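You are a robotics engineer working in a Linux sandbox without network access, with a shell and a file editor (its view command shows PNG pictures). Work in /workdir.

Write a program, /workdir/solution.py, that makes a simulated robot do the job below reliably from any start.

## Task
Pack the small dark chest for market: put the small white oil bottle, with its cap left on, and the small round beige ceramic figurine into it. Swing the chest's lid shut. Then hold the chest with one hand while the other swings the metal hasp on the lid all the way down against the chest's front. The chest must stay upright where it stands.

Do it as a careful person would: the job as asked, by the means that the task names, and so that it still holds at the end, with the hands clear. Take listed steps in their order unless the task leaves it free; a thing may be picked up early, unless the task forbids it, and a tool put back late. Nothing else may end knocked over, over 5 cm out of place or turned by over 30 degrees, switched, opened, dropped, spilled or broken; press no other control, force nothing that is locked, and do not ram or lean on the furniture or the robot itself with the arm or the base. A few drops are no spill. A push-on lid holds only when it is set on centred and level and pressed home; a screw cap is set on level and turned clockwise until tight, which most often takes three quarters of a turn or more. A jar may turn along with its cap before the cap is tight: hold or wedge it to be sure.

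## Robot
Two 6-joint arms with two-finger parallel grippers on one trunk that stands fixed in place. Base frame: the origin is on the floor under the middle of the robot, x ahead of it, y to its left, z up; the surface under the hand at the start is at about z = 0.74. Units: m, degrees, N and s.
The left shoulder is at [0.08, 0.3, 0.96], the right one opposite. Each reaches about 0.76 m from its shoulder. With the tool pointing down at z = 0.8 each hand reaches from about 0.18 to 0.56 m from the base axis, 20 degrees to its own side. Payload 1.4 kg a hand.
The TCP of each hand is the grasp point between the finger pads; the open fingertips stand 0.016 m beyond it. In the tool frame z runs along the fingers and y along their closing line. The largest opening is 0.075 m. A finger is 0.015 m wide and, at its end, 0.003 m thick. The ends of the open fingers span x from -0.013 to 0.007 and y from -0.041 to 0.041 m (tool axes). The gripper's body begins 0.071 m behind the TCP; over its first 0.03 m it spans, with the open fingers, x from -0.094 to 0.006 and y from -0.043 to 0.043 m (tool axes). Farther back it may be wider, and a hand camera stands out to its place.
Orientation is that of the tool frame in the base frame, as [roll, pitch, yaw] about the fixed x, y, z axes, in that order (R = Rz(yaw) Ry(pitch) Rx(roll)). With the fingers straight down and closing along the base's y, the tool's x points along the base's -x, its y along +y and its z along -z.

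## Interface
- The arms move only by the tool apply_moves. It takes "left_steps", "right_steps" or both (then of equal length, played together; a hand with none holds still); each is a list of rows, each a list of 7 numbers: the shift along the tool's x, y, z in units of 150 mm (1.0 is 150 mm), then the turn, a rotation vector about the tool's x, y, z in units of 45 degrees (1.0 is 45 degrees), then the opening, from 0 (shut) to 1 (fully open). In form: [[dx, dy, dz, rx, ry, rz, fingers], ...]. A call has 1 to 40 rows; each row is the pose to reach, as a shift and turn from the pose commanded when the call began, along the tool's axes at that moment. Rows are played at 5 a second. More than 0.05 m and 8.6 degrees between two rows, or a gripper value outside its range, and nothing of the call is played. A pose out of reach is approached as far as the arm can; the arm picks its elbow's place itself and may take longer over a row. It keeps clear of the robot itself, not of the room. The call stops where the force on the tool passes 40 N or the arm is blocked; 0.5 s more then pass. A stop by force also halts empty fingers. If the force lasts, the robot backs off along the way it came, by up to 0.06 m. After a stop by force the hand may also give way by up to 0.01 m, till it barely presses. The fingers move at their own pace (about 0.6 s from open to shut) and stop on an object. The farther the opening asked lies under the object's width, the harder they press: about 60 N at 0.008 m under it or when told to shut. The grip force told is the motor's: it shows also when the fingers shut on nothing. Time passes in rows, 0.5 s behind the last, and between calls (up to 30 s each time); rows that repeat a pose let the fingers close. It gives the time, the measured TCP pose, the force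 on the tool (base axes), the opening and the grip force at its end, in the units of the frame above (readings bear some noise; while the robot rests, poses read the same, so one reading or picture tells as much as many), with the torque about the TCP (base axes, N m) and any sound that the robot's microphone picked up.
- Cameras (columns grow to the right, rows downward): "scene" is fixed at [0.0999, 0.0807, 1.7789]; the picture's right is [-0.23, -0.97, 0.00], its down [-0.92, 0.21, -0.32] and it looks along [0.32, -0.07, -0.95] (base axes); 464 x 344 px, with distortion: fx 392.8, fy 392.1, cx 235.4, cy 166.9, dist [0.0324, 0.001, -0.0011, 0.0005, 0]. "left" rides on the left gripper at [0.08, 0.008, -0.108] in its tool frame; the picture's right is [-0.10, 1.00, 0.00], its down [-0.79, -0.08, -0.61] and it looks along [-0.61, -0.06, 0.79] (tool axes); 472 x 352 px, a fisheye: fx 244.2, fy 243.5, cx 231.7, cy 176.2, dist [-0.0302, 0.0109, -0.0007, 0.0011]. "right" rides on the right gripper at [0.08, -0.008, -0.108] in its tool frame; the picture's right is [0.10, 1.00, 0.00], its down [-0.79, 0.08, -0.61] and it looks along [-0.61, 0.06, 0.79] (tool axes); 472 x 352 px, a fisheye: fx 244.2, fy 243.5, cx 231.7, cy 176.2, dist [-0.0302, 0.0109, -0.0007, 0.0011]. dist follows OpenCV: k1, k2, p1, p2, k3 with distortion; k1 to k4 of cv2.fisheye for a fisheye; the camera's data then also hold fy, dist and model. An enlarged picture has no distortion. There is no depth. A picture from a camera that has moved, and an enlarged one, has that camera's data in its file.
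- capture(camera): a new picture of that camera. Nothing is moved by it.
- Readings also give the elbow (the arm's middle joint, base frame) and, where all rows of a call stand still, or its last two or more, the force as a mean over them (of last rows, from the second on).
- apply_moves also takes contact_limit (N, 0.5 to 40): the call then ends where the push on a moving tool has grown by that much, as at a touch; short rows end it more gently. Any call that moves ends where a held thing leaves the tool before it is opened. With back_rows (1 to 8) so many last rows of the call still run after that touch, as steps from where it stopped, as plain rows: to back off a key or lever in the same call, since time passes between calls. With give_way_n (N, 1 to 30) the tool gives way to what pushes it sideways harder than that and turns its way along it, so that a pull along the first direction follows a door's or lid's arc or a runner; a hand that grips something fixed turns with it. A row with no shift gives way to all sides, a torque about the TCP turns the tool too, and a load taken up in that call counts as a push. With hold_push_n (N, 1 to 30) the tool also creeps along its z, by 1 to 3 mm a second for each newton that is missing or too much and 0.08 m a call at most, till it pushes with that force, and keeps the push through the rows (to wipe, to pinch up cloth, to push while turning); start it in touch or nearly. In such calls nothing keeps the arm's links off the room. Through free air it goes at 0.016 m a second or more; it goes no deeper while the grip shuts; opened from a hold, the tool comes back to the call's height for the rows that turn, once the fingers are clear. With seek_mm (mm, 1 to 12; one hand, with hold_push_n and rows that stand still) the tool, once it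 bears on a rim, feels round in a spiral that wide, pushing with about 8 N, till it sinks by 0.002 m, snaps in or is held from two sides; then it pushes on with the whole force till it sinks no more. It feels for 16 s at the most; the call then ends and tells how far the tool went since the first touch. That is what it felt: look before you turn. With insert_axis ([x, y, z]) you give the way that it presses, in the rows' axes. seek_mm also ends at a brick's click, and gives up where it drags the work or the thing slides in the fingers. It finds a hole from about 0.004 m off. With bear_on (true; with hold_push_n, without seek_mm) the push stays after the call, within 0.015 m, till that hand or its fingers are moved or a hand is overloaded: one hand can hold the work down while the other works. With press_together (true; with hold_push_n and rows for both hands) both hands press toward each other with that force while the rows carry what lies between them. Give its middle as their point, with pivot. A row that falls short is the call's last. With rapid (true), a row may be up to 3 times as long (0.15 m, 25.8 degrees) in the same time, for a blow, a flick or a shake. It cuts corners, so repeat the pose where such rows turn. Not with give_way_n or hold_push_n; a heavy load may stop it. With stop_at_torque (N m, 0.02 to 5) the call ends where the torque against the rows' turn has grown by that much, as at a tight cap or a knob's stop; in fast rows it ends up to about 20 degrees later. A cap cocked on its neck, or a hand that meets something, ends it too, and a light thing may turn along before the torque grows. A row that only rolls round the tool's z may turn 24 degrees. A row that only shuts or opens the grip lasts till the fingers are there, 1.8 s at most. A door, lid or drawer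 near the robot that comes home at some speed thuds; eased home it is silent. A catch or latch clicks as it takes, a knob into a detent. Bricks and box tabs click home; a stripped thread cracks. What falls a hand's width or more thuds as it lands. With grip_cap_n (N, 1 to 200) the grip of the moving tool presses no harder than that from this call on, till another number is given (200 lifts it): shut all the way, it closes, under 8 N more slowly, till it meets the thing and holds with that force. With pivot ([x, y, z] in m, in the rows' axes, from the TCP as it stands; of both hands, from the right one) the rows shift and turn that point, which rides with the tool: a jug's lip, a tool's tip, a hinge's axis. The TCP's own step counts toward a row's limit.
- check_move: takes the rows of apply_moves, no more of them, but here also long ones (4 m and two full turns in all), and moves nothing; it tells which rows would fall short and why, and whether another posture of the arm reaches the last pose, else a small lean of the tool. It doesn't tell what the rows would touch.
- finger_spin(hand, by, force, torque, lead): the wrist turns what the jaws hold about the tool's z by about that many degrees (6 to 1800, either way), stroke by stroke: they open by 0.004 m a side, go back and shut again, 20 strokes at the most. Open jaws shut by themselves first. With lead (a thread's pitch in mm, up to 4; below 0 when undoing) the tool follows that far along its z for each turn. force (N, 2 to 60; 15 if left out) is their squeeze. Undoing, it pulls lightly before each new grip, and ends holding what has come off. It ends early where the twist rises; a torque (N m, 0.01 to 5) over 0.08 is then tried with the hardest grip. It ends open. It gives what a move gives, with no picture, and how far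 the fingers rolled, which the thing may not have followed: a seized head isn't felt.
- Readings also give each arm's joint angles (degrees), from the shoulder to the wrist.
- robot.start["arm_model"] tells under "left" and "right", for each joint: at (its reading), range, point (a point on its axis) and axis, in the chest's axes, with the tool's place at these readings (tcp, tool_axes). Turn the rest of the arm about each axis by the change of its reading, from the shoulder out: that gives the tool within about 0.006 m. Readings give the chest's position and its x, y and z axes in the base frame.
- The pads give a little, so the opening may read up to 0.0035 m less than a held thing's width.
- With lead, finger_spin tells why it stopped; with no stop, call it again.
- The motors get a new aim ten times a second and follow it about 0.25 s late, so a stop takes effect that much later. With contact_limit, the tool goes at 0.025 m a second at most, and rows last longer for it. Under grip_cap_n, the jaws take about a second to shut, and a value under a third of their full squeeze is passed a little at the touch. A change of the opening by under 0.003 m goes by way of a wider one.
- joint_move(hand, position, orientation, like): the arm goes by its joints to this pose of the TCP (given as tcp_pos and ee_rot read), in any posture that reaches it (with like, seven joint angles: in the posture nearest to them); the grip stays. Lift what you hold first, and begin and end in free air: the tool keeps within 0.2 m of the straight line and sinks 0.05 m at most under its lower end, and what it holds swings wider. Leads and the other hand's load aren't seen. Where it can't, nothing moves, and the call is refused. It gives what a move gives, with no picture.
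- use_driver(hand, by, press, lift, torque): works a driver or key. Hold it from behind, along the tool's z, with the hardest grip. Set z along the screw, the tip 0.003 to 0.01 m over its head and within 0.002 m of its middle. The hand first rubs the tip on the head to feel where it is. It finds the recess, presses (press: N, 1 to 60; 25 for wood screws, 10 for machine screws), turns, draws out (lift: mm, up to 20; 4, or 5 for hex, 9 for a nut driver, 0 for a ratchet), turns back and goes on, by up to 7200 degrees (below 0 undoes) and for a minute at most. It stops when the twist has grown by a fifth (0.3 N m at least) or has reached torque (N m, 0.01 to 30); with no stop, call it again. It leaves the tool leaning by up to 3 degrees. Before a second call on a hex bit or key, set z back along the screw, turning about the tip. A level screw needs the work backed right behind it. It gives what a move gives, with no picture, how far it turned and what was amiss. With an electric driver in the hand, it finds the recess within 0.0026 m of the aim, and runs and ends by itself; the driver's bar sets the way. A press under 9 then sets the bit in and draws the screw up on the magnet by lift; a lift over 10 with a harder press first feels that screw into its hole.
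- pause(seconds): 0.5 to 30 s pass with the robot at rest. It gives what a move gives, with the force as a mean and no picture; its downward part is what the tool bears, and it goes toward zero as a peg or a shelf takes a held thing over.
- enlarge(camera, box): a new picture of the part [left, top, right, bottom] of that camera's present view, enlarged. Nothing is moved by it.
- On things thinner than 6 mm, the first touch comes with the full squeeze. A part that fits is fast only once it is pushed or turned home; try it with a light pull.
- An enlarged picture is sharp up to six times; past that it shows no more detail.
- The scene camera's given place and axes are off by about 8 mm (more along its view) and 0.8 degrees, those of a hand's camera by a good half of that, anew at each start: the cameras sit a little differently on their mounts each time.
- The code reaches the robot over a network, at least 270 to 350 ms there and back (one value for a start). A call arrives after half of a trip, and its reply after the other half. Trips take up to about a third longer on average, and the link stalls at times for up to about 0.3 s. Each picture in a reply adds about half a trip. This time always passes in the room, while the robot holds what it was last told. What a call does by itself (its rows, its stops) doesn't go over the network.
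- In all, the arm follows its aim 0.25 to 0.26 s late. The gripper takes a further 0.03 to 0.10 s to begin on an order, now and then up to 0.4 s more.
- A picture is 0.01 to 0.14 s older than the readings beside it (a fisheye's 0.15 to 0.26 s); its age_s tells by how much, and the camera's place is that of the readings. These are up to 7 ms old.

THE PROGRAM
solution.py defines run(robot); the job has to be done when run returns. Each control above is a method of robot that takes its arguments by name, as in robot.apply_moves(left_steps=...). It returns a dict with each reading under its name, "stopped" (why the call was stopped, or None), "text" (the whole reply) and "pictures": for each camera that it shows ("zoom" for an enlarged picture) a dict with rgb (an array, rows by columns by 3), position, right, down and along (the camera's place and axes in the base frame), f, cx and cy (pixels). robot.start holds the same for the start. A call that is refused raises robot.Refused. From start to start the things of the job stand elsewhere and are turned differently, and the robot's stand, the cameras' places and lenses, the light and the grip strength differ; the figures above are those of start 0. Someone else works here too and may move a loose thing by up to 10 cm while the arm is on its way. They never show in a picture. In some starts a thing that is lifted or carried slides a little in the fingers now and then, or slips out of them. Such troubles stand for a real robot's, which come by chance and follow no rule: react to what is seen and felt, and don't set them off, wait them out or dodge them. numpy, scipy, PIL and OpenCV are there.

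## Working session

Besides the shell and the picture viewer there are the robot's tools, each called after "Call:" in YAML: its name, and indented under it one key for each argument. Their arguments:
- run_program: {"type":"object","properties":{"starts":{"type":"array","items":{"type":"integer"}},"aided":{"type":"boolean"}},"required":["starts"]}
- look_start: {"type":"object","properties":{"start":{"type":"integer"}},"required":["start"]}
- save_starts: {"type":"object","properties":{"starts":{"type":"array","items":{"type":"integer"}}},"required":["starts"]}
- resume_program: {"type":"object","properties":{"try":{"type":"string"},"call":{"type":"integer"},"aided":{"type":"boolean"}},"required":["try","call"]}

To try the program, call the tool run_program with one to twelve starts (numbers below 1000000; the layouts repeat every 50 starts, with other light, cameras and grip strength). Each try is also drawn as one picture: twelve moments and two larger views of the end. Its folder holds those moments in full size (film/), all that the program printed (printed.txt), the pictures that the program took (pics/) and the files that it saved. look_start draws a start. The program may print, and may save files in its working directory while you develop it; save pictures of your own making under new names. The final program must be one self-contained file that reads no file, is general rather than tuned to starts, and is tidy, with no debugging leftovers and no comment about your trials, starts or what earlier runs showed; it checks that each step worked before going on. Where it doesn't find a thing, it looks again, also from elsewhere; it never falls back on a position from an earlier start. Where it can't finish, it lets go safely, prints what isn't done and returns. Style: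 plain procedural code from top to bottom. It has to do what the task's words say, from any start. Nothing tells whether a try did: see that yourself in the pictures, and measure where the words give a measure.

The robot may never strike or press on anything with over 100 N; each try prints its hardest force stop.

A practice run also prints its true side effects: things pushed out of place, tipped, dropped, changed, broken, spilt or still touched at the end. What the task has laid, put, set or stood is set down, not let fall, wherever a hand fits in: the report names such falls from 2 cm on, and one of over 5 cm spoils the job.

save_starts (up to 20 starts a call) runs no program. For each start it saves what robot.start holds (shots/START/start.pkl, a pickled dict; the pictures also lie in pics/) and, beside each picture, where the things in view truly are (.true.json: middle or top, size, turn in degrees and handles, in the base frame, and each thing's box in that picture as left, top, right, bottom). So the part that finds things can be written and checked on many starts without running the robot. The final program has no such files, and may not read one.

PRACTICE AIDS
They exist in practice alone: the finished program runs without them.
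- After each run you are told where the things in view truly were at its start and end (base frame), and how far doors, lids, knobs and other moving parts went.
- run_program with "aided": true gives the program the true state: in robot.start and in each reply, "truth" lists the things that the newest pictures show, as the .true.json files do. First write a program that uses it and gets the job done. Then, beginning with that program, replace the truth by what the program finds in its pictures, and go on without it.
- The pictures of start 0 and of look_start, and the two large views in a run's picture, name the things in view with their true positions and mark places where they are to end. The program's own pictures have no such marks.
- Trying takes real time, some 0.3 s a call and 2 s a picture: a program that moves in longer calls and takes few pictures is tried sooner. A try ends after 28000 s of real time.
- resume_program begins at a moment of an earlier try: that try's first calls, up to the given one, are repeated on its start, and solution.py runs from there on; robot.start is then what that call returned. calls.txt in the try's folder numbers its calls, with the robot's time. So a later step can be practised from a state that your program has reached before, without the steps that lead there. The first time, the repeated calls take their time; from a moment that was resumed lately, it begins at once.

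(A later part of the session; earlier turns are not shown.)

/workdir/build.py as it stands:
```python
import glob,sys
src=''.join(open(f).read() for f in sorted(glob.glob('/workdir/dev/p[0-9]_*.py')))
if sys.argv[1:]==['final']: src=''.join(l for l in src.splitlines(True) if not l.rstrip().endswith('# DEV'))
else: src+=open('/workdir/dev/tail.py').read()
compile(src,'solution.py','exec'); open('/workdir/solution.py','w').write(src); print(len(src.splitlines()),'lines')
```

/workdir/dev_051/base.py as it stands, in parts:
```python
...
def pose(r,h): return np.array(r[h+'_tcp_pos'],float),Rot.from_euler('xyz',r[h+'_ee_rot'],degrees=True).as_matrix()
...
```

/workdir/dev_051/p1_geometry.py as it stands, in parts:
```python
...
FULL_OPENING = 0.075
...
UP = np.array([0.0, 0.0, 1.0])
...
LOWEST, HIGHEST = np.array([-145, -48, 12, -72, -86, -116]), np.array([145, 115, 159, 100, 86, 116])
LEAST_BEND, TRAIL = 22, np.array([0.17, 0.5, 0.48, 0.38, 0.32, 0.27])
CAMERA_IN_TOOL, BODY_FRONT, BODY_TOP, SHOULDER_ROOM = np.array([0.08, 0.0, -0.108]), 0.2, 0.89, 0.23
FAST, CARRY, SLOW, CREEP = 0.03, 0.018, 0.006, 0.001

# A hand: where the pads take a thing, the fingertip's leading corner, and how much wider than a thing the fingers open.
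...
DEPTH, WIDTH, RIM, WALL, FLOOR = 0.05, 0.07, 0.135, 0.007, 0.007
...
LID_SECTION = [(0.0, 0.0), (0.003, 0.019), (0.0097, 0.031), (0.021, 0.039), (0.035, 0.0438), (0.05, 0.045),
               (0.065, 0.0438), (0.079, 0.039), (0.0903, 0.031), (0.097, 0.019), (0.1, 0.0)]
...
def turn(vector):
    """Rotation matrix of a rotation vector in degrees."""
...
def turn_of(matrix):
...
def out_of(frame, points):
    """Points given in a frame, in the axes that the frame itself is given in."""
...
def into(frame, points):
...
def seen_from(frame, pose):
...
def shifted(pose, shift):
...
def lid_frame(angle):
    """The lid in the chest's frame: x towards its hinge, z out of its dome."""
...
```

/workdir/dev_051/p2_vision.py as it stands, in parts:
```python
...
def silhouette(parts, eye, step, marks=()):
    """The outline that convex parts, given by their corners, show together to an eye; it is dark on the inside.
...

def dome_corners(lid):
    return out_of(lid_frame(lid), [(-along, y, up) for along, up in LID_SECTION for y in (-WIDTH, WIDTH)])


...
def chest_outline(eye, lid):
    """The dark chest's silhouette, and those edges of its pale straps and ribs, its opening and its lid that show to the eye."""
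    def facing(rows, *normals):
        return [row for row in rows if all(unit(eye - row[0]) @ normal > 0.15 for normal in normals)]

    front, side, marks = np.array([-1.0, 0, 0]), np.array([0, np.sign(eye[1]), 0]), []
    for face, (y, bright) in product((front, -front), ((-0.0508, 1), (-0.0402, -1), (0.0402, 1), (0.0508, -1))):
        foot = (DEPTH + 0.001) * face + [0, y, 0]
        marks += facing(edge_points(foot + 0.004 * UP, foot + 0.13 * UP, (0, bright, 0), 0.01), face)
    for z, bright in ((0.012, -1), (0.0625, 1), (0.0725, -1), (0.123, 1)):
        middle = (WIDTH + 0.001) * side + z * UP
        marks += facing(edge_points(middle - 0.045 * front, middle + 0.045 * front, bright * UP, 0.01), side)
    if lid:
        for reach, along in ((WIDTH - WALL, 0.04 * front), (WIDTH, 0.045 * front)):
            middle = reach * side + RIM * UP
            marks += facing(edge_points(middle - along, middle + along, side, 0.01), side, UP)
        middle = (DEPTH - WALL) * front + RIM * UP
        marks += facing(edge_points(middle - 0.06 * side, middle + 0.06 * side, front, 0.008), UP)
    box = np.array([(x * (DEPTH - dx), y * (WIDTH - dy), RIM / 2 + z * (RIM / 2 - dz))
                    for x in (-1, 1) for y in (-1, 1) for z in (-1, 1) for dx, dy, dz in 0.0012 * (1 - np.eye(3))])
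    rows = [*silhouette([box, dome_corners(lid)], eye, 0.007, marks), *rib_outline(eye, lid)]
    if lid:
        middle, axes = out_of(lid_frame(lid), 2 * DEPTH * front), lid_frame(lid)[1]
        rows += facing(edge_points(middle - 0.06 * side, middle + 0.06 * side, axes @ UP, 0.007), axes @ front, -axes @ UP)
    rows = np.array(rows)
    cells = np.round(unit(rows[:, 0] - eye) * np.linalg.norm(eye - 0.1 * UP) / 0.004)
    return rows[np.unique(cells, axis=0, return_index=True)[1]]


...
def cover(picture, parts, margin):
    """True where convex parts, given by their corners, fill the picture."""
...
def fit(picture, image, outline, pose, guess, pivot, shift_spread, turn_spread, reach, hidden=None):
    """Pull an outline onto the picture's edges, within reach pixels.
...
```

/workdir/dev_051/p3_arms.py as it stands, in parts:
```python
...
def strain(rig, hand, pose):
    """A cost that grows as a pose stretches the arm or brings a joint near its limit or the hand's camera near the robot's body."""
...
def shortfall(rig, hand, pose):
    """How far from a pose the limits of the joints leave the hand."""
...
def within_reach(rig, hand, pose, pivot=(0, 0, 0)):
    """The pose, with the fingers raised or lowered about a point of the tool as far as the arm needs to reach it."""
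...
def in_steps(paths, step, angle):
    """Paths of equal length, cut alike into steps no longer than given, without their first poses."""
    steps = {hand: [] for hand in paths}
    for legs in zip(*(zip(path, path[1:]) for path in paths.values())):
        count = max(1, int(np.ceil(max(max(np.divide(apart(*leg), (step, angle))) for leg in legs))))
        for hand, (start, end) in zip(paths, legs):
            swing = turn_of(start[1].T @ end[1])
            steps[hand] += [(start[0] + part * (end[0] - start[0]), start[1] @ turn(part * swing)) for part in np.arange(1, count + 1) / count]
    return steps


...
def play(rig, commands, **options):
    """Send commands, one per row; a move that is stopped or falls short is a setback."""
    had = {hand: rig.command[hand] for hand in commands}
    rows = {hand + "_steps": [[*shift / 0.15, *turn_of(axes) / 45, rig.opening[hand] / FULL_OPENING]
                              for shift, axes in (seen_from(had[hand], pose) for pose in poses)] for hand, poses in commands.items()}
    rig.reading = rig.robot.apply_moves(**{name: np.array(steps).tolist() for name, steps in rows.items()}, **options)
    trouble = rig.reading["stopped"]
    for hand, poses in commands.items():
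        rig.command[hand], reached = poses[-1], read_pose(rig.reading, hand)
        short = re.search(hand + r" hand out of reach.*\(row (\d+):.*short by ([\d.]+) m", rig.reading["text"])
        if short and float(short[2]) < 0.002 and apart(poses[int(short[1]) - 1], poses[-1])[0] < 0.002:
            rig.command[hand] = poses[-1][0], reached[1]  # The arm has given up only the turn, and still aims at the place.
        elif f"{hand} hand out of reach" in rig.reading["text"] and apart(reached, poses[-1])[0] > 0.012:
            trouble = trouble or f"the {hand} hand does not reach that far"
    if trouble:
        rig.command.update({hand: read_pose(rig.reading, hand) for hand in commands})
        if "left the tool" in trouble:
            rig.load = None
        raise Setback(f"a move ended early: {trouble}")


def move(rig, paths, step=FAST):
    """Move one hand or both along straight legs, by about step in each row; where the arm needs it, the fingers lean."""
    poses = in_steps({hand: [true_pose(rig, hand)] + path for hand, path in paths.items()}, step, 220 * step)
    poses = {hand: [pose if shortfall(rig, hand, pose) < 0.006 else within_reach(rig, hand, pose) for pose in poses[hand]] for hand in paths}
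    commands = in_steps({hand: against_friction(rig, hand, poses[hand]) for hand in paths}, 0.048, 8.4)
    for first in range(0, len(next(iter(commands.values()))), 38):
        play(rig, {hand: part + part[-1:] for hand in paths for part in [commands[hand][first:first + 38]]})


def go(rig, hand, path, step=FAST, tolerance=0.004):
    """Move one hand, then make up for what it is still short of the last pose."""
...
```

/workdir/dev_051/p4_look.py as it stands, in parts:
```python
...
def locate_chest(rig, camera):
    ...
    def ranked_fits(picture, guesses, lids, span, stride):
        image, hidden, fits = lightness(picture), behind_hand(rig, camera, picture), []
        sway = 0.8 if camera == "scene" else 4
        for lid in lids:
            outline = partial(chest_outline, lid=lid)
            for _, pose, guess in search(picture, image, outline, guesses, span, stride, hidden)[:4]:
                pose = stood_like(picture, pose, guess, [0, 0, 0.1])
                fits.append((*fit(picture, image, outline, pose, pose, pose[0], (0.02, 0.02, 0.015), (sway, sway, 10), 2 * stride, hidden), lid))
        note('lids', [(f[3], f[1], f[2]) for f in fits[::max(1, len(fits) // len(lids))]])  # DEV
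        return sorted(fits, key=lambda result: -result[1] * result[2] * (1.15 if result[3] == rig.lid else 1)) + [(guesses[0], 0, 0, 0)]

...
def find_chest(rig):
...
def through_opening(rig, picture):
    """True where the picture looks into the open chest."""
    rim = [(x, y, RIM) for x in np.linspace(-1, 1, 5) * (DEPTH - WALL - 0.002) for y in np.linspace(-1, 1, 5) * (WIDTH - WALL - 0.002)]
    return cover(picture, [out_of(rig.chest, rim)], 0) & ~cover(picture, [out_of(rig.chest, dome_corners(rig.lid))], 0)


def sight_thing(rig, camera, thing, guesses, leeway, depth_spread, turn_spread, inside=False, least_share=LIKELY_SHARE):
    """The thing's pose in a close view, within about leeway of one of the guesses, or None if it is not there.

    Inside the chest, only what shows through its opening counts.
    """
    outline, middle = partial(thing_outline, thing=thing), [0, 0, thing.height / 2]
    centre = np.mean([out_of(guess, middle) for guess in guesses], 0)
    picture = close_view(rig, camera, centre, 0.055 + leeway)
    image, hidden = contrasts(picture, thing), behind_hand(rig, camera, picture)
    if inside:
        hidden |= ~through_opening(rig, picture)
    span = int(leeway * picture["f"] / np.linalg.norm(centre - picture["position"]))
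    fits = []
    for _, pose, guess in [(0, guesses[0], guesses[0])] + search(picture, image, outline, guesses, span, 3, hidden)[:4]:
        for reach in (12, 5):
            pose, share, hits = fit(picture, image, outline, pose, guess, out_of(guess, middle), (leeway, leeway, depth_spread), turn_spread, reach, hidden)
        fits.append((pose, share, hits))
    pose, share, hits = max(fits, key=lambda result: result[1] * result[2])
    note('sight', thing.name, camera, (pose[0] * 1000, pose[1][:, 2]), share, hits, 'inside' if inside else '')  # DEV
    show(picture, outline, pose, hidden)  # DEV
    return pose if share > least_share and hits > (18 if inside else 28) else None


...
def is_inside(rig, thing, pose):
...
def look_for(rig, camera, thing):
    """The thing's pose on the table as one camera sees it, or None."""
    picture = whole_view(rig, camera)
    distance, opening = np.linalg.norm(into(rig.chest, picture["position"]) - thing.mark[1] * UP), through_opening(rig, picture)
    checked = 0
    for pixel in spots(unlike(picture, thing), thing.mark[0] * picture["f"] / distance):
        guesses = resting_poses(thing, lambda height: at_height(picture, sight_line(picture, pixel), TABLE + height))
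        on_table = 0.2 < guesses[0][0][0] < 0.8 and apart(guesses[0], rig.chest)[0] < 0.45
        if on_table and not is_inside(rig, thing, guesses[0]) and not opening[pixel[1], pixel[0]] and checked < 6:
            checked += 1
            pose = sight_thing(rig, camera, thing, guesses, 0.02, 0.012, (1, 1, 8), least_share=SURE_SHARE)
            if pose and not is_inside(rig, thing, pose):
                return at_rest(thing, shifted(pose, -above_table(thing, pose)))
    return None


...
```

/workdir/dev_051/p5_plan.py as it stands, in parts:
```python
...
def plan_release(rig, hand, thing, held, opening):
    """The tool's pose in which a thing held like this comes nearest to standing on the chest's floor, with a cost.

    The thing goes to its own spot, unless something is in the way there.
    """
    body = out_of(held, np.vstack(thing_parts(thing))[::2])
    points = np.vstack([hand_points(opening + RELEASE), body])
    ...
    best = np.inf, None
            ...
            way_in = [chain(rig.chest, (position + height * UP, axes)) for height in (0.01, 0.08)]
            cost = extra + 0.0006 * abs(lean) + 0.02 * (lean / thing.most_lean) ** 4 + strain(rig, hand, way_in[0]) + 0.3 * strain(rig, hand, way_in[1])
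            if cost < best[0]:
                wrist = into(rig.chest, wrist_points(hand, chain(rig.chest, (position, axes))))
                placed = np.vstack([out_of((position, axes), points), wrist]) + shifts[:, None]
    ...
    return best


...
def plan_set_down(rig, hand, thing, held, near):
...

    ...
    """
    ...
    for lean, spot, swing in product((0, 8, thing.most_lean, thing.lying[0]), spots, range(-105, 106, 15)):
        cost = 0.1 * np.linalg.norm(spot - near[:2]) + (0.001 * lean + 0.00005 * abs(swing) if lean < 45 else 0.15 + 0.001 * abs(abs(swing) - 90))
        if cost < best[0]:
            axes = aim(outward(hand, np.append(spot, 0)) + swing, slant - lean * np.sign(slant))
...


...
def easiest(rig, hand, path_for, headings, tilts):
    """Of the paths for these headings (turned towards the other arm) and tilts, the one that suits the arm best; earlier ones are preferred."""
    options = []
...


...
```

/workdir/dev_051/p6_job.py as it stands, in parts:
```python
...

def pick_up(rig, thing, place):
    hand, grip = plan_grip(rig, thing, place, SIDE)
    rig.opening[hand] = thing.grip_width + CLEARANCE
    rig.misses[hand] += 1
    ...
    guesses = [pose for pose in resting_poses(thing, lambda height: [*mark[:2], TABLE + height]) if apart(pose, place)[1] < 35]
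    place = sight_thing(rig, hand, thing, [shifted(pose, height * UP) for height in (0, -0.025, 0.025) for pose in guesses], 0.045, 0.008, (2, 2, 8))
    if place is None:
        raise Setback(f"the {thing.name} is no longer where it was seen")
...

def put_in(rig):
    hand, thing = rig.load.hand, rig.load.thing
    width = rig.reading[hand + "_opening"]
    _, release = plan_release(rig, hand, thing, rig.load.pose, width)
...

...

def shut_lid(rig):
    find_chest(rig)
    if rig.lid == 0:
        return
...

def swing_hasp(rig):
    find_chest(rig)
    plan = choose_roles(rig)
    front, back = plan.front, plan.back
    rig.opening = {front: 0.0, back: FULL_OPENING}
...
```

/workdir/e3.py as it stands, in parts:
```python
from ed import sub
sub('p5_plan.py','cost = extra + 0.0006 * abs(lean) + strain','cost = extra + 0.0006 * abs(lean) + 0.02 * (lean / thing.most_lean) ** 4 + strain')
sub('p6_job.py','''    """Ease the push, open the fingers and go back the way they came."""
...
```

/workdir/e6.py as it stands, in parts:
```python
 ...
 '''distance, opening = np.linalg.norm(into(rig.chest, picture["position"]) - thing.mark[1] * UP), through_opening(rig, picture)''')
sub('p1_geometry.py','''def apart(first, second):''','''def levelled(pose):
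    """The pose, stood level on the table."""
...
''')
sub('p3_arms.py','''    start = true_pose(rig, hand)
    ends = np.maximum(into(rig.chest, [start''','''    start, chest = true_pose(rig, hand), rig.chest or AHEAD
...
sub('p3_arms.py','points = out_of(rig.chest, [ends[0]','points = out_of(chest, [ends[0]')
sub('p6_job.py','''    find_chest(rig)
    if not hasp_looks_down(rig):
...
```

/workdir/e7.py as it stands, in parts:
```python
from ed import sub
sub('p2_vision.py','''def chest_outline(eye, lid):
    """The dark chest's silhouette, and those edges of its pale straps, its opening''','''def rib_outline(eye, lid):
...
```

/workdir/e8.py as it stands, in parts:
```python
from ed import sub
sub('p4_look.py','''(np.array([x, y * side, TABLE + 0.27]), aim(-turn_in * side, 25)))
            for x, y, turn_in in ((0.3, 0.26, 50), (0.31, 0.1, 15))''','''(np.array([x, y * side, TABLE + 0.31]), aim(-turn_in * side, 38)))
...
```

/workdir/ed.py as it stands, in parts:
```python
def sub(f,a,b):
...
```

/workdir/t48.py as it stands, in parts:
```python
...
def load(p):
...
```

```bash
cd /workdir && cat > e9.py <<'E'
from ed import sub
sub('p2_vision.py','''def dome_corners(lid):
    return out_of(lid_frame(lid), [(-along, y, up) for along, up in LID_SECTION for y in (-WIDTH, WIDTH)])
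''','''def chest_parts(lid):
    """The corners of the box and of the lid's dome."""
    box = [(x * (DEPTH - dx), y * (WIDTH - dy), RIM / 2 + z * (RIM / 2 - dz))
           for x, y, z in product((-1, 1), repeat=3) for dx, dy, dz in 0.0012 * (1 - np.eye(3))]
    return np.array(box), out_of(lid_frame(lid), [(-along, y, up) for along, up in LID_SECTION for y in (-WIDTH, WIDTH)])
''')
sub('p2_vision.py','''    box = np.array([(x * (DEPTH - dx), y * (WIDTH - dy), RIM / 2 + z * (RIM / 2 - dz))
                    for x in (-1, 1) for y in (-1, 1) for z in (-1, 1) for dx, dy, dz in 0.0012 * (1 - np.eye(3))])
    rows = [*silhouette([box, dome_corners(lid)], eye''','''    rows = [*silhouette(chest_parts(lid), eye''')
sub('p4_look.py','out_of(rig.chest, dome_corners(rig.lid))','out_of(rig.chest, chest_parts(rig.lid)[1])')
sub('p4_look.py','''    distance, opening = np.linalg.norm(into(rig.chest, picture["position"]) - thing.mark[1] * UP), through_opening(rig, picture)
''','''    distance = np.linalg.norm(into(rig.chest, picture["position"]) - thing.mark[1] * UP)
    on_chest = cover(picture, [out_of(rig.chest, part) for part in chest_parts(rig.lid)], 0)
''')
sub('p4_look.py','if on_table and not is_inside(rig, thing, guesses[0]) and not opening[pixel[1], pixel[0]] and checked < 6:','if on_table and not on_chest[pixel[1], pixel[0]] and checked < 6:')
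sub('p6_job.py','''def swing_hasp(rig):
    find_chest(rig)
''','''def swing_hasp(rig):
    """Once the lid is seen shut, hold the chest with one hand while the other swings the hasp down."""
    shut_lid(rig)
''')
sub('p6_job.py','''def shut_lid(rig):
''','''def shut_lid(rig):
    """If the lid is open, one hand pushes it over and the other takes its weight and lets it down."""
''')
sub('p6_job.py','''def pick_up(rig, thing, place):
''','''def pick_up(rig, thing, place):
    """Come down on the thing in stages, sighting it anew at each, then grip it and lift it a little."""
''')
sub('p6_job.py','''def put_in(rig):
''','''def put_in(rig):
    """Carry the held thing over the opening, lower it to the chest's floor and let go."""
''')
sub('p4_look.py','''                fits.append((*fit(picture, image, outline, pose, pose, pose[0], (0.02, 0.02, 0.015), (sway, sway, 10), 2 * stride, hidden), lid))
''','''                fits.append((*fit(picture, image, outline, pose, pose, pose[0], *spreads, 2 * stride, hidden), lid))
''')
sub('p4_look.py','''        sway = 0.8 if camera == "scene" else 4
''','''        spreads = (0.02, 0.02, 0.015), (0.8, 0.8, 10) if camera == "scene" else (4, 4, 10)
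''')
sub('p4_look.py','''            pose, share, hits = fit(picture, image, outline, pose, guess, out_of(guess, middle), (leeway, leeway, depth_spread), turn_spread, reach, hidden)
''','''            pose, share, hits = fit(picture, image, outline, pose, guess, out_of(guess, middle),
                                    (leeway, leeway, depth_spread), turn_spread, reach, hidden)
''')
sub('p3_arms.py','''    rows = {hand + "_steps": [[*shift / 0.15, *turn_of(axes) / 45, rig.opening[hand] / FULL_OPENING]
                              for shift, axes in (seen_from(had[hand], pose) for pose in poses)] for hand, poses in commands.items()}
''','''    rows = {hand + "_steps": [[*shift / 0.15, *turn_of(axes) / 45, rig.opening[hand] / FULL_OPENING]
                              for shift, axes in (seen_from(rig.command[hand], pose) for pose in poses)] for hand, poses in commands.items()}
''')
sub('p3_arms.py','''    had = {hand: rig.command[hand] for hand in commands}
''','')
sub('p3_arms.py','''    rows = {hand + "_steps": [[*shift / 0.15, *turn_of(axes) / 45, rig.opening[hand] / FULL_OPENING]
                              for shift, axes in (seen_from(rig.command[hand], pose) for pose in poses)] for hand, poses in commands.items()}
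    rig.reading = rig.robot.apply_moves(**{name: np.array(steps).tolist() for name, steps in rows.items()}, **options)
''','''    for hand, poses in commands.items():
        steps = [seen_from(rig.command[hand], pose) for pose in poses]
        rows = [[*shift / 0.15, *turn_of(axes) / 45, rig.opening[hand] / FULL_OPENING] for shift, axes in steps]
        options[hand + "_steps"] = np.array(rows).tolist()
    rig.reading = rig.robot.apply_moves(**options)
''')
sub('p3_arms.py','''            steps[hand] += [(start[0] + part * (end[0] - start[0]), start[1] @ turn(part * swing)) for part in np.arange(1, count + 1) / count]
''','''            steps[hand] += [(start[0] + part * (end[0] - start[0]), start[1] @ turn(part * swing))
                            for part in np.arange(1, count + 1) / count]
''')
sub('p3_arms.py','''    poses = {hand: [pose if shortfall(rig, hand, pose) < 0.006 else within_reach(rig, hand, pose) for pose in poses[hand]] for hand in paths}
''','''    for hand in paths:
        poses[hand] = [pose if shortfall(rig, hand, pose) < 0.006 else within_reach(rig, hand, pose) for pose in poses[hand]]
''')
sub('p5_plan.py','''            cost = extra + 0.0006 * abs(lean) + 0.02 * (lean / thing.most_lean) ** 4 + strain(rig, hand, way_in[0]) + 0.3 * strain(rig, hand, way_in[1])
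''','''            cost = extra + 0.0006 * abs(lean) + 0.02 * (lean / thing.most_lean) ** 4
            cost += strain(rig, hand, way_in[0]) + 0.3 * strain(rig, hand, way_in[1])
''')
sub('p5_plan.py','''        cost = 0.1 * np.linalg.norm(spot - near[:2]) + (0.001 * lean + 0.00005 * abs(swing) if lean < 45 else 0.15 + 0.001 * abs(abs(swing) - 90))
''','''        cost = 0.001 * lean + 0.00005 * abs(swing) if lean < 45 else 0.15 + 0.001 * abs(abs(swing) - 90)
        cost += 0.1 * np.linalg.norm(spot - near[:2])
''')
sub('p5_plan.py','''    """Of the paths for these headings (turned towards the other arm) and tilts, the one that suits the arm best; earlier ones are preferred."""''',
'''    """Of the paths for these headings (towards the other arm) and tilts, the easiest for the arm; earlier ones are preferred."""''')
sub('p6_job.py','''    place = sight_thing(rig, hand, thing, [shifted(pose, height * UP) for height in (0, -0.025, 0.025) for pose in guesses], 0.045, 0.008, (2, 2, 8))
''','''    guesses = [shifted(pose, height * UP) for height in (0, -0.025, 0.025) for pose in guesses]
    place = sight_thing(rig, hand, thing, guesses, 0.045, 0.008, (2, 2, 8))
''')
sub('p1_geometry.py','''LEAST_BEND, TRAIL = 22, np.array([0.17, 0.5, 0.48, 0.38, 0.32, 0.27])
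CAMERA_IN_TOOL, BODY_FRONT, BODY_TOP, SHOULDER_ROOM = np.array([0.08, 0.0, -0.108]), 0.2, 0.89, 0.23
FAST, CARRY, SLOW, CREEP = 0.03, 0.018, 0.006, 0.001
''','''TRAIL = np.array([0.17, 0.5, 0.48, 0.38, 0.32, 0.27])

# Room to keep: the elbow stays bent, the hand's camera clear of the robot's body and the hand clear of its own shoulder.
LEAST_BEND, BODY_FRONT, BODY_TOP, SHOULDER_ROOM = 22, 0.2, 0.89, 0.23
CAMERA_IN_TOOL = np.array([0.08, 0.0, -0.108])

# Paces, as the way that a hand goes in one row.
FAST, CARRY, SLOW, CREEP = 0.03, 0.018, 0.006, 0.001
''')
E
python3 e9.py && python3 build.py final && awk 'length>140' solution.py | wc -l && python3 - <<'E'
import json,glob,numpy as np
seen={}
for s in range(40):
    T={}
    for c in ['scene','left','right']:
        for t in json.load(open(f'/workdir/shots/{s}/pics/000_{c}.true.json'))['things']: T.setdefault(t['name'],t)
    rot=T['small oil bottle']['yaw']+90
    for n,t in T.items():
        if 'centre' not in t or 'size' not in t or 'chest' in n: continue
        top=t['centre'][2]+t['size'][2]/2
        if top>0.86:
            d=min(np.hypot(t['centre'][0]-.22,t['centre'][1]-y) for y in(.52,-.52))
            if d<seen.get(n,(9,))[0]: seen[n]=(round(d,2),s,rot,t['centre'],t['size'])
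    if rot: print(s,'rot',rot)
for n,v in sorted(seen.items(),key=lambda x:x[1][0])[:6]: print(n,v)
E
```

```text
1373 lines
0
6 rot -45.0
opened fondant carton (np.float64(0.43), 6, -45.0, [0.643, -0.612, 0.863], [0.247, 0.322, 0.247])
```

```bash
cd /workdir; ls; wc -l solution.py; python3 build.py final; wc -l solution.py; ls runs | tail -20
```

```text
body.pkl
build.py
cams.py
chest_pics.pkl
dev
dev_029
dev_037
dev_042
dev_051
e1.py
e2.py
e3.py
e4.py
e5.py
e6.py
e7.py
e8.py
e9.py
ed.py
g1.py
g2.py
g3.py
g4.py
g5.py
g6.py
lg.py
m.png
mkresume.py
mont.py
pics
rows.py
runs
shots
sm.py
sm.sh
solution.py
start0
t1.py
t10.py
t11.py
t12.py
t13.py
t14.py
t15.py
t16.py
t17.py
t18.py
t19.py
t2.py
t20.py
t21.py
t22.py
t23.py
t24.py
t25.py
t26.py
t27.py
t28.py
t29.py
t3.py
t30.py
t31.py
t32.py
t33.py
t34.py
t4.py
t40.py
t41.py
t42.py
t43.py
t44.py
t45.py
t46.py
t47.py
t48.py
t49.py
t5.py
t50.py
t51.py
t52.py
t53.py
t6.py
t7.py
t8.py
t9.py
tab.py
thing_views.pkl
v1.py
1373 solution.py
1373 lines
1373 solution.py
041_start81
042_start106
042_start108
042_start110
042_start112
042_start125
042_start126
042_start136
042_start139
049_start1025
049_start125
049_start1475
049_start2025
049_start3325
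049_start575
050_start133
050_start156
050_start186
051_start162
051_start206
```

```bash
cd /workdir; sed -n 1,480p solution.py
```

```text
"""Pack the oil bottle and the figurine into the chest, ease the lid shut, hold the chest and swing the hasp down.

Lengths are in metres and angles in degrees. A pose is a pair (position, rotation matrix).
The chest's frame has its origin under the middle of the box, x towards its back, y to its left and z up.
"""
import re
from contextlib import suppress
from functools import partial
from itertools import product
from types import SimpleNamespace

import cv2
import numpy as np
from scipy.spatial.transform import Rotation

SIDE = {"left": 1, "right": -1}
TABLE = 0.74
FULL_OPENING = 0.075
ATTEMPTS = 10
UP = np.array([0.0, 0.0, 1.0])
AHEAD = np.array([0.48, 0.0, TABLE]), np.eye(3)  # The middle of what both arms reach: the search for the chest begins there.

# An arm: its links, the limits of its six joints, and how far each joint trails its command through friction.
ARM_BASE, SHOULDER, LINKS = np.array([0.06, 0.3, 0.9602]), 0.02, np.array([0.2639, 0.2523, 0.0741])
WRIST_IN_TOOL = np.array([-0.044, 0.0, -0.166])
LOWEST, HIGHEST = np.array([-145, -48, 12, -72, -86, -116]), np.array([145, 115, 159, 100, 86, 116])
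TRAIL = np.array([0.17, 0.5, 0.48, 0.38, 0.32, 0.27])

# Room to keep: the elbow stays bent, the hand's camera clear of the robot's body and the hand clear of its own shoulder.
LEAST_BEND, BODY_FRONT, BODY_TOP, SHOULDER_ROOM = 22, 0.2, 0.89, 0.23
CAMERA_IN_TOOL = np.array([0.08, 0.0, -0.108])

# Paces, as the way that a hand goes in one row.
FAST, CARRY, SLOW, CREEP = 0.03, 0.018, 0.006, 0.001

# A hand: where the pads take a thing, the fingertip's leading corner, and how much wider than a thing the fingers open.
PADS, TIP = np.array([-0.003, 0.0, 0.005]), np.array([-0.004, 0.0, 0.016])
CLEARANCE, RELEASE, GRIP_FORCE = 0.026, 0.007, 30
HOLD_OPENING, HOLD_FORCE = 0.06, 10

# Looking: how near the chest a hand's camera still shows it whole, and how much of a thing's outline must be found.
NEAREST_VIEW, LIKELY_SHARE, SURE_SHARE = 0.045, 0.48, 0.55

# The chest: half depth, half width, height of the rim, and the lid's section as (from the hinge, above its underside).
DEPTH, WIDTH, RIM, WALL, FLOOR = 0.05, 0.07, 0.135, 0.007, 0.007
HINGE, LID_OPEN = np.array([0.0515, 0.0, 0.1357]), 100.0
LID_ANGLES = np.arange(100.0, 54, -5)
LID_SECTION = [(0.0, 0.0), (0.003, 0.019), (0.0097, 0.031), (0.021, 0.039), (0.035, 0.0438), (0.05, 0.045),
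               (0.065, 0.0438), (0.079, 0.039), (0.0903, 0.031), (0.097, 0.019), (0.1, 0.0)]
HASP_OPEN, HASP_DOWN, HASP_LENGTH, HASP_LIP, HASP_HALF_WIDTH = 120.0, 4.0, 0.048, 0.012, 0.011

# The two things are round: each is two convex parts, given as rings of (radius, height).
# Each is gripped near its top and goes into its own part of the chest.
BOTTLE = SimpleNamespace(name="bottle", radius=0.015, height=0.086, grip_height=0.078, grip_width=0.024, warmth=-30,
                         shade=2.0, creases=[(0.0115, 0.0655, -1), (0.0118, 0.0855, 1)],
                         mark=(0.014, 0.078), lying=(90,), most_lean=12, spot=np.array([0.016, -0.039]),
                         rings=[[(0.0137, 0.0), (0.015, 0.002), (0.015, 0.0513), (0.0076, 0.0655)],
                                [(0.0115, 0.0655), (0.012, 0.07), (0.012, 0.085), (0.011, 0.086)]])
FIGURINE = SimpleNamespace(name="figurine", radius=0.0275, height=0.075, grip_height=0.058, grip_width=0.027, warmth=14,
                           shade=0.7, creases=[],
                           mark=(0.026, 0.025), lying=(102, 112), most_lean=20, spot=np.array([0.006, 0.012]),
                           rings=[[(0.022, 0.0), (0.0275, 0.015), (0.0235, 0.0338), (0.0093, 0.0472)],
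                                  [(0.0093, 0.0472), (0.0138, 0.0584), (0.0041, 0.075)]])


# ---------------------------------------------------------------- geometry

def turn(vector):
    """Rotation matrix of a rotation vector in degrees."""
    return Rotation.from_rotvec(np.array(vector, float), degrees=True).as_matrix()


def turn_of(matrix):
    return Rotation.from_matrix(matrix).as_rotvec(degrees=True)


def yaw(angle):
    return turn([0, 0, angle])


def heading_of(vector):
    return np.degrees(np.arctan2(vector[1], vector[0]))


def unit(vectors):
    return vectors / (np.linalg.norm(vectors, axis=-1, keepdims=True) + 1e-12)


def aim(heading, tilt, roll=0.0):
    """Tool axes with the fingers raised by tilt from straight down towards the heading."""
    return yaw(heading) @ turn([0, -tilt, 0]) @ np.diag([-1.0, 1.0, -1.0]) @ yaw(roll)


def out_of(frame, points):
    """Points given in a frame, in the axes that the frame itself is given in."""
    return np.asarray(points, float) @ frame[1].T + frame[0]


def into(frame, points):
    return (np.asarray(points, float) - frame[0]) @ frame[1]


def chain(frame, pose):
    return out_of(frame, pose[0]), frame[1] @ pose[1]


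def seen_from(frame, pose):
    return into(frame, pose[0]), frame[1].T @ pose[1]


def shifted(pose, shift):
    return pose[0] + shift, pose[1]


def turned(pose, vector, pivot):
    swing = turn(vector)
    return pivot + swing @ (pose[0] - pivot), swing @ pose[1]


def levelled(pose):
    """The pose, stood level on the table."""
    return np.array([*pose[0][:2], TABLE]), yaw(heading_of(pose[1][:, 0]))


def apart(first, second):
    """Distance and angle between two poses."""
    return np.linalg.norm(second[0] - first[0]), np.linalg.norm(turn_of(first[1].T @ second[1]))


def turn_between(first, second):
    """The shortest turn that takes one direction to another."""
    axis = np.cross(first, second)
    return unit(axis) * np.degrees(np.arctan2(np.linalg.norm(axis), np.dot(first, second)))


def lid_frame(angle):
    """The lid in the chest's frame: x towards its hinge, z out of its dome."""
    return turned((np.array([DEPTH, 0.0, RIM + 0.001]), np.eye(3)), [0, angle, 0], HINGE)


def hasp_frame(lid, angle):
    """The hasp in the chest's frame: it hangs along -z from its pivot, and its lip stands out along -x."""
    return out_of(lid_frame(lid), [-2 * DEPTH - 0.004, 0, 0.009]), turn([0, lid + angle, 0])


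def finger_section(z):
    """Where a finger's slanted edge lies along the tool's x, and how thick the finger is, at this place along its z."""
    edge = np.interp(z, [-0.052, -0.048, -0.042, -0.03, -0.012, 0.016], [-0.094, -0.075, -0.062, -0.047, -0.031, -0.007])
    return edge, np.interp(z, [-0.052, -0.012, 0.016], [0.024, 0.008, 0.003])


def finger_points(opening, side, step=0.004):
    """Points on the surface of one finger, in the tool's frame."""
    points = []
    for z in np.arange(0.016, -0.0761, -step):
        edge, thickness = finger_section(z)
        points += [(x, side * (opening / 2 + thickness), z) for x in np.linspace(edge, 0.006, 6)]
        points += [(x, side * opening / 2, z) for x in (edge, 0.006)]
    return np.array(points)


def palm_points():
    """Points on the gripper's body and the wrist, in the tool's frame."""
    plate = [(x, y, z) for x in np.linspace(-0.094, 0.006, 6) for y in np.linspace(-0.043, 0.043, 5) for z in (-0.071, -0.095)]
    motor = [(-0.044 + 0.032 * np.cos(a), 0.032 * np.sin(a), z) for a in np.radians(range(0, 360, 45)) for z in (-0.12, -0.15, -0.18)]
    return np.array(plate + motor)


# ---------------------------------------------------------------- pictures and outlines

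def camera_frame(picture):
    return picture["position"], np.column_stack([picture["right"], picture["down"], picture["along"]])


def taken_from(picture, frame):
    return dict(picture, position=frame[0], right=frame[1][:, 0], down=frame[1][:, 1], along=frame[1][:, 2])


def project(picture, points):
    """Pixels at which points of the base frame appear."""
    x, y, z = np.moveaxis(into(camera_frame(picture), points), -1, 0)
    k = picture.get("dist")
    if picture.get("model") == "fisheye":
        off_axis = np.hypot(x, y) + 1e-12
        angle = np.arctan2(off_axis, z)
        gain = angle * np.polyval([k[3], k[2], k[1], k[0], 1], angle ** 2) / off_axis
        x, y = x * gain, y * gain
    else:
        x, y = x / np.maximum(z, 1e-3), y / np.maximum(z, 1e-3)
        if k is not None:
            r2 = x * x + y * y
            gain = np.polyval([k[4], k[1], k[0], 1], r2)
            x, y = (x * gain + 2 * k[2] * x * y + k[3] * (r2 + 2 * x * x),
                    y * gain + 2 * k[3] * x * y + k[2] * (r2 + 2 * y * y))
    return np.stack([picture["cx"] + picture["f"] * x, picture["cy"] + picture.get("fy", picture["f"]) * y], -1)


def sight_line(picture, pixel):
    """Direction in the base frame along which a pixel looks."""
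    lens = np.array([[picture["f"], 0, picture["cx"]], [0, picture.get("fy", picture["f"]), picture["cy"]], [0, 0, 1]])
    undistort = cv2.fisheye.undistortPoints if picture.get("model") == "fisheye" else cv2.undistortPoints
    x, y = undistort(np.array([[pixel]], float), lens, np.array(picture.get("dist", np.zeros(4)), float))[0, 0]
    return unit(camera_frame(picture)[1] @ [x, y, 1.0])


def lightness(picture):
    """Brightness on a scale on which a step of 1 is a clear edge in any light."""
    grey = cv2.GaussianBlur(picture["rgb"].astype(np.float32).mean(2), (0, 0), 0.7)
    return 9 * np.sqrt((grey + 3) / np.percentile(grey, 85)).astype(np.float32)


def unlike(picture, thing):
    """How little each pixel has of the thing's colour, whatever the shade.

    The figurine is yellower than the table. The bottle is bluer, and its cap is much darker.
    """
    rgb = cv2.GaussianBlur(picture["rgb"].astype(np.float32), (0, 0), 0.8)
    red, green, blue = np.moveaxis(np.log(rgb + 20), -1, 0)
    image = thing.warmth * (blue - (red + green) / 2)
    if thing is BOTTLE:
        image += 7 * np.minimum(rgb.mean(2) / np.percentile(rgb, 70), 0.55)
    return image.astype(np.float32)


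def contrasts(picture, thing):
    """Layers of which at least one rises across the thing's outline: it may be darker or lighter than what is behind it."""
    shade = thing.shade * lightness(picture)
    return np.dstack([unlike(picture, thing), shade, -shade])


def sample(image, pixels):
    pixels = np.asarray(pixels, np.float32)
    return np.atleast_3d(cv2.remap(image, pixels[..., 0], pixels[..., 1], cv2.INTER_LINEAR, borderMode=cv2.BORDER_REPLICATE))


def edge_points(start, end, bright, step):
    """Rows of (point, direction along the edge, direction to its bright side) for a straight edge."""
    start, end = np.asarray(start, float), np.asarray(end, float)
    count = max(1, round(np.linalg.norm(end - start) / step))
    return [(start + (end - start) * (i + 0.5) / count, unit(end - start), bright) for i in range(count)]


def silhouette(parts, eye, step, marks=()):
    """The outline that convex parts, given by their corners, show together to an eye; it is dark on the inside.

    Marks are further edges on the first part; they are kept where no other part covers them.
    """
    view = unit(np.vstack(parts).mean(0) - eye)
    across = unit(np.cross(view, [0.13, 0.27, 0.95]))

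    def flat(points):
        rays = points - eye
        return (1000 * rays @ np.column_stack([across, np.cross(view, across)]) / np.maximum(rays @ view, 1e-3)[:, None]).astype(np.float32)

    rims = [part[cv2.convexHull(flat(part), returnPoints=False)[:, 0]] for part in parts]
    outline = []
    for rim in rims:
        rows = list(marks) if rim is rims[0] else []
        for start, end in zip(rim, np.roll(rim, -1, 0)):
            outward = unit(np.cross(end - start, start - eye))
            rows += edge_points(start, end, outward * np.sign(outward @ (start - rim.mean(0))), step)
        rows = np.array(rows)
        for other in (flat(other) for other in rims if other is not rim):
            rows = rows[[cv2.pointPolygonTest(other, (float(x), float(y)), False) < 0 for x, y in flat(rows[:, 0])]]
        outline.append(rows)
    return np.concatenate(outline)


def chest_parts(lid):
    """The corners of the box and of the lid's dome."""
    box = [(x * (DEPTH - dx), y * (WIDTH - dy), RIM / 2 + z * (RIM / 2 - dz))
           for x, y, z in product((-1, 1), repeat=3) for dx, dy, dz in 0.0012 * (1 - np.eye(3))]
    return np.array(box), out_of(lid_frame(lid), [(-along, y, up) for along, up in LID_SECTION for y in (-WIDTH, WIDTH)])


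def rib_outline(eye, lid):
    """The edges of the two pale round ribs that run over the lid's dome, where the dome faces the eye."""
    rows, across = [], np.array([0.0, 1.0, 0.0])
    section = out_of(lid_frame(lid), [(-along, 0, up) for along, up in LID_SECTION])
    for (start, end), y in product(zip(section, section[1:]), (-0.045, 0.045)):
        outward = np.cross(across, unit(end - start))
        axis = np.array([start, end]) + y * across + 0.0018 * outward
        view = unit(eye - axis.mean(0))
        flank = unit(np.cross(end - start, view))
        if view @ outward > 0.4:
            rows += [row for side in (flank, -flank) for row in edge_points(*axis + 0.0015 * side, -side, 0.01)]
    return rows


def chest_outline(eye, lid):
    """The dark chest's silhouette, and those edges of its pale straps and ribs, its opening and its lid that show to the eye."""
    def facing(rows, *normals):
        return [row for row in rows if all(unit(eye - row[0]) @ normal > 0.15 for normal in normals)]

    front, side, marks = np.array([-1.0, 0, 0]), np.array([0, np.sign(eye[1]), 0]), []
    for face, (y, bright) in product((front, -front), ((-0.0508, 1), (-0.0402, -1), (0.0402, 1), (0.0508, -1))):
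        foot = (DEPTH + 0.001) * face + [0, y, 0]
        marks += facing(edge_points(foot + 0.004 * UP, foot + 0.13 * UP, (0, bright, 0), 0.01), face)
    for z, bright in ((0.012, -1), (0.0625, 1), (0.0725, -1), (0.123, 1)):
        middle = (WIDTH + 0.001) * side + z * UP
        marks += facing(edge_points(middle - 0.045 * front, middle + 0.045 * front, bright * UP, 0.01), side)
    if lid:
        for reach, along in ((WIDTH - WALL, 0.04 * front), (WIDTH, 0.045 * front)):
            middle = reach * side + RIM * UP
            marks += facing(edge_points(middle - along, middle + along, side, 0.01), side, UP)
        middle = (DEPTH - WALL) * front + RIM * UP
        marks += facing(edge_points(middle - 0.06 * side, middle + 0.06 * side, front, 0.008), UP)
    rows = [*silhouette(chest_parts(lid), eye, 0.007, marks), *rib_outline(eye, lid)]
    if lid:
        middle, axes = out_of(lid_frame(lid), 2 * DEPTH * front), lid_frame(lid)[1]
        rows += facing(edge_points(middle - 0.06 * side, middle + 0.06 * side, axes @ UP, 0.007), axes @ front, -axes @ UP)
    rows = np.array(rows)
    cells = np.round(unit(rows[:, 0] - eye) * np.linalg.norm(eye - 0.1 * UP) / 0.004)
    return rows[np.unique(cells, axis=0, return_index=True)[1]]


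def hasp_outline(eye):
    """The long sides of the hasp's plate and the rim of its lip."""
    corners = [(-0.001, HASP_HALF_WIDTH, -0.006), (-0.001, HASP_HALF_WIDTH, -HASP_LENGTH), (-HASP_LIP, HASP_HALF_WIDTH, -HASP_LENGTH)]
    rows = edge_points(corners[2], np.multiply(corners[2], [1, -1, 1]), (1, 0, 1), 0.001)
    for side in (1, -1):
        for start, end in zip(corners, corners[1:]):
            rows += edge_points(np.multiply(start, [1, side, 1]), np.multiply(end, [1, side, 1]), (0, -side, 0), 0.003)
    return np.array(rows)


def thing_parts(thing):
    angles = np.radians(range(0, 360, 15))
    return [np.array([(r * np.cos(a), r * np.sin(a), z) for r, z in rings for a in angles]) for rings in thing.rings]


def thing_outline(eye, thing):
    """The thing's silhouette and the near halves of its creases."""
    spokes = np.array([yaw(angle)[:, 0] for angle in range(0, 360, 15)])
    rows = [(radius * spoke + z * UP, np.cross(UP, spoke), bright * UP) for radius, z, bright in thing.creases
            for spoke in spokes if unit(eye - radius * spoke - z * UP) @ spoke > 0.2]
    return np.array([*silhouette(thing_parts(thing), eye, 0.003), *rows])


def finger_outline(opening):
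    """The edges of its own dark fingers that a hand's camera sees against the table."""
    rows = []
    for side in (1, -1):
        outer = [(0.006, side * (opening / 2 + thickness), z) for z, thickness in ((0.012, 0.0032), (-0.0117, 0.0074), (-0.046, 0.0217))]
        inner = [(x, side * opening / 2, z) for z, x in ((0.012, -0.0103), (0.0, -0.017), (-0.03, -0.0365))]
        for line, bright, step in ((outer, side, 0.003), (inner, -side, 0.004)):
            for start, end in zip(line, line[1:]):
                rows += edge_points(start, end, (0, bright, 0), step)
        tip = [(0.006, side * (opening / 2 + thickness), 0.0152) for thickness in (0.0007, 0.0015)]
        rows += edge_points(*tip, (1, 0, 1), 0.0003)
    return np.array(rows)


def cover(picture, parts, margin):
    """True where convex parts, given by their corners, fill the picture."""
    mask = np.zeros(picture["rgb"].shape[:2], np.uint8)
    for points in parts:
        cv2.fillConvexPoly(mask, cv2.convexHull(np.clip(project(picture, points), -5000, 5000).astype(np.int32)), 1)
    size = 2 * int(np.radians(margin) * picture["f"]) + 1
    return cv2.dilate(mask, np.ones((size, size), np.uint8)) > 0


def draw_outline(picture, outline, pose, hidden):
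    """Points of an outline that the picture can show at this pose, their pixels, and unit steps to their bright side."""
    rows = outline(into(pose, picture["position"]))
    pixels, along, bright = (project(picture, out_of(pose, rows[:, 0] + shift)) for shift in (0, 1e-4 * rows[:, 1], 1e-4 * rows[:, 2]))
    normals = unit((along - pixels) @ [[0, 1], [-1, 0]])
    normals *= np.sign(np.sum(normals * (bright - pixels), 1))[:, None]
    height, width = picture["rgb"].shape[:2]
    keep = np.all((pixels > 3) & (pixels < [width - 4, height - 4]), 1)
    if hidden is not None:
        keep[keep] = ~hidden[pixels[keep, 1].astype(int), pixels[keep, 0].astype(int)]
    return rows[keep, 0], pixels[keep], normals[keep]


def search(picture, image, outline, guesses, span, stride, hidden=None):
    """Slide each guess's outline over the picture by up to span pixels; gives (score, pose, guess), best first."""
    soft = cv2.GaussianBlur(image, (0, 0), 0.6 * stride)
    slope = np.stack([np.atleast_3d(cv2.Sobel(soft, cv2.CV_32F, dx, 1 - dx)) * stride / 4 for dx in (1, 0)], -1)
    if hidden is not None:
        slope[hidden] = 0
    slope = np.pad(slope, [(span + 1, span + 1)] * 2 + [(0, 0)] * 2)
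    steps = np.arange(-span, span + 1, stride)
    shifts = np.stack(np.meshgrid(steps, steps), -1).reshape(-1, 2)
    found = []
    for guess in guesses:
        _, pixels, normals = draw_outline(picture, outline, guess, None)
        if len(pixels) < 12:
            continue
        columns, rows = np.moveaxis(np.round(pixels).astype(int) + span + 1 + shifts[:, None], -1, 0)
        scores = np.clip(np.einsum("splk,pk->spl", slope[rows, columns], normals).max(2), -0.3, 1).sum(1) / np.sqrt(len(pixels))
        middle = pixels.mean(0)
        swing = turn_between(sight_line(picture, middle), sight_line(picture, middle + shifts[scores.argmax()]))
        found.append((scores.max(), turned(guess, swing, picture["position"]), guess))
    return sorted(found, key=lambda item: -item[0])


def fit(picture, image, outline, pose, guess, pivot, shift_spread, turn_spread, reach, hidden=None):
    """Pull an outline onto the picture's edges, within reach pixels.

    The result may differ from the guess by about the given shift and the given turn round the pivot.
    Gives the pose, the share of the outline that lies on an edge, and the number of its points that do.
    """
    spread = np.concatenate([np.broadcast_to(shift_spread, 3), np.broadcast_to(turn_spread, 3)]).astype(float)

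    def moved(change):
        return shifted(turned(guess, change[3:], pivot), change[:3])

    change = np.concatenate([np.zeros(3), turn_of(pose[1] @ guess[1].T)])
    change[:3] = pose[0] - moved(change)[0]
    for limit in np.maximum(reach * np.array([1, 1, 0.7, 0.5, 0.35, 0.25, 0.25]), 2.5):
        points, pixels, normals = draw_outline(picture, outline, moved(change), hidden)
        if len(points) < 12:
            return moved(change), 0.0, 0
        offsets = np.arange(-limit - 1.5, limit + 1.6, 0.5)
        profiles = sample(image, pixels[:, None] + offsets[:, None] * normals[:, None])
        steps, offsets = (profiles[:, 6:] - profiles[:, :-6]).max(2), offsets[3:-3]
        peak = (np.minimum(steps, 1 + 0.2 * steps) * np.exp(-0.5 * (offsets / limit) ** 2)).argmax(1)
        height = steps[np.arange(len(peak)), peak]
        crest = np.maximum(steps - 0.6 * height[:, None], 0) * (abs(offsets - offsets[peak, None]) <= 2) + 1e-9
        misses = crest @ offsets / crest.sum(1)
        strength = np.clip(1.5 * height - 0.4, 0, 1)
        slopes = np.column_stack([np.sum((project(picture, out_of(moved(change + nudge), points)) - pixels) * normals, 1)
                                  for nudge in np.diag(spread * 1e-3)]) * 1e3
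        update = np.zeros(6)
        for _ in range(4):
            weights = strength / (1 + ((misses - slopes @ update) / (0.3 * limit)) ** 2) / (0.5 * limit) ** 2
            update = np.linalg.solve(slopes.T * weights @ slopes + np.eye(6), slopes.T * weights @ misses - change / spread)
        change = change + update * spread
    hits = (abs(misses - slopes @ update) < max(1.0, 0.3 * limit)) * strength
    return moved(change), hits.mean(), hits.sum()


def spots(image, radius):
    """Pixels at which the image has a dark spot of about this radius, the clearest first."""
    soft = cv2.GaussianBlur(image, (0, 0), 0.15 * radius)
    ring = [np.roll(soft, np.round(1.8 * radius * yaw(angle)[:2, 0]).astype(int), (0, 1)) for angle in range(0, 360, 24)]
    score = np.sort(ring, 0)[2] - cv2.GaussianBlur(image, (0, 0), 0.4 * radius)
    rows, columns = np.nonzero((score == cv2.dilate(score, np.ones((int(3 * radius),) * 2))) & (score > 0.6))
    return np.column_stack([columns, rows])[np.argsort(-score[rows, columns])]


def at_height(picture, direction, height):
    """Where a line of sight comes down to this height."""
    return picture["position"] + direction * (height - picture["position"][2]) / min(direction[2], -1e-3)


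def stood_like(picture, pose, guess, middle):
    """The guess, moved at its own height until its middle is seen where the pose has it."""
    point = out_of(guess, middle)
    return shifted(guess, at_height(picture, out_of(pose, middle) - picture["position"], point[2]) - point)


# ---------------------------------------------------------------- the arms

class Setback(Exception):
    """A step did not work out; the text says what was seen or felt."""


def joints_for(hand, pose):
    """Swing, shoulder, elbow bend, wrist pitch, wrist yaw and roll for a pose; out of reach, the elbow is straight."""
    wrist = out_of(pose, WRIST_IN_TOOL) - ARM_BASE * [1, SIDE[hand], 1]
    axes = yaw(-heading_of(wrist)) @ pose[1]
    pitch, sideways = np.degrees([np.arctan2(axes[0, 2], axes[2, 2]) % (2 * np.pi), np.arcsin(np.clip(axes[1, 2], -1, 1))])
    out = np.hypot(*wrist[:2]) - SHOULDER - LINKS[2] * np.sin(np.radians(pitch))
    up = wrist[2] - LINKS[2] * np.cos(np.radians(pitch))
    bend = np.arccos(np.clip((out ** 2 + up ** 2 - LINKS[0] ** 2 - LINKS[1] ** 2) / (2 * LINKS[0] * LINKS[1]), -1, 1))
    shoulder, bend = np.degrees([np.arctan2(out, up) - np.arctan2(LINKS[1] * np.sin(bend), LINKS[0] + LINKS[1] * np.cos(bend)), bend])
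    roll = heading_of(turn([sideways, 0, 0]) @ turn([0, -pitch, 0]) @ axes[:, 0])
    return np.array([heading_of(wrist), shoulder, bend, pitch - shoulder - bend, sideways, roll])


def pose_for(hand, joints):
    pitches = np.cumsum(joints[1:4])
    reach = [SHOULDER + np.sin(np.radians(pitches)) @ LINKS, 0, np.cos(np.radians(pitches)) @ LINKS]
    axes = yaw(joints[0]) @ turn([0, pitches[2], 0]) @ turn([-joints[4], 0, 0]) @ yaw(joints[5])
    return ARM_BASE * [1, SIDE[hand], 1] + yaw(joints[0]) @ reach - axes @ WRIST_IN_TOOL, axes


def wrist_points(hand, pose):
```

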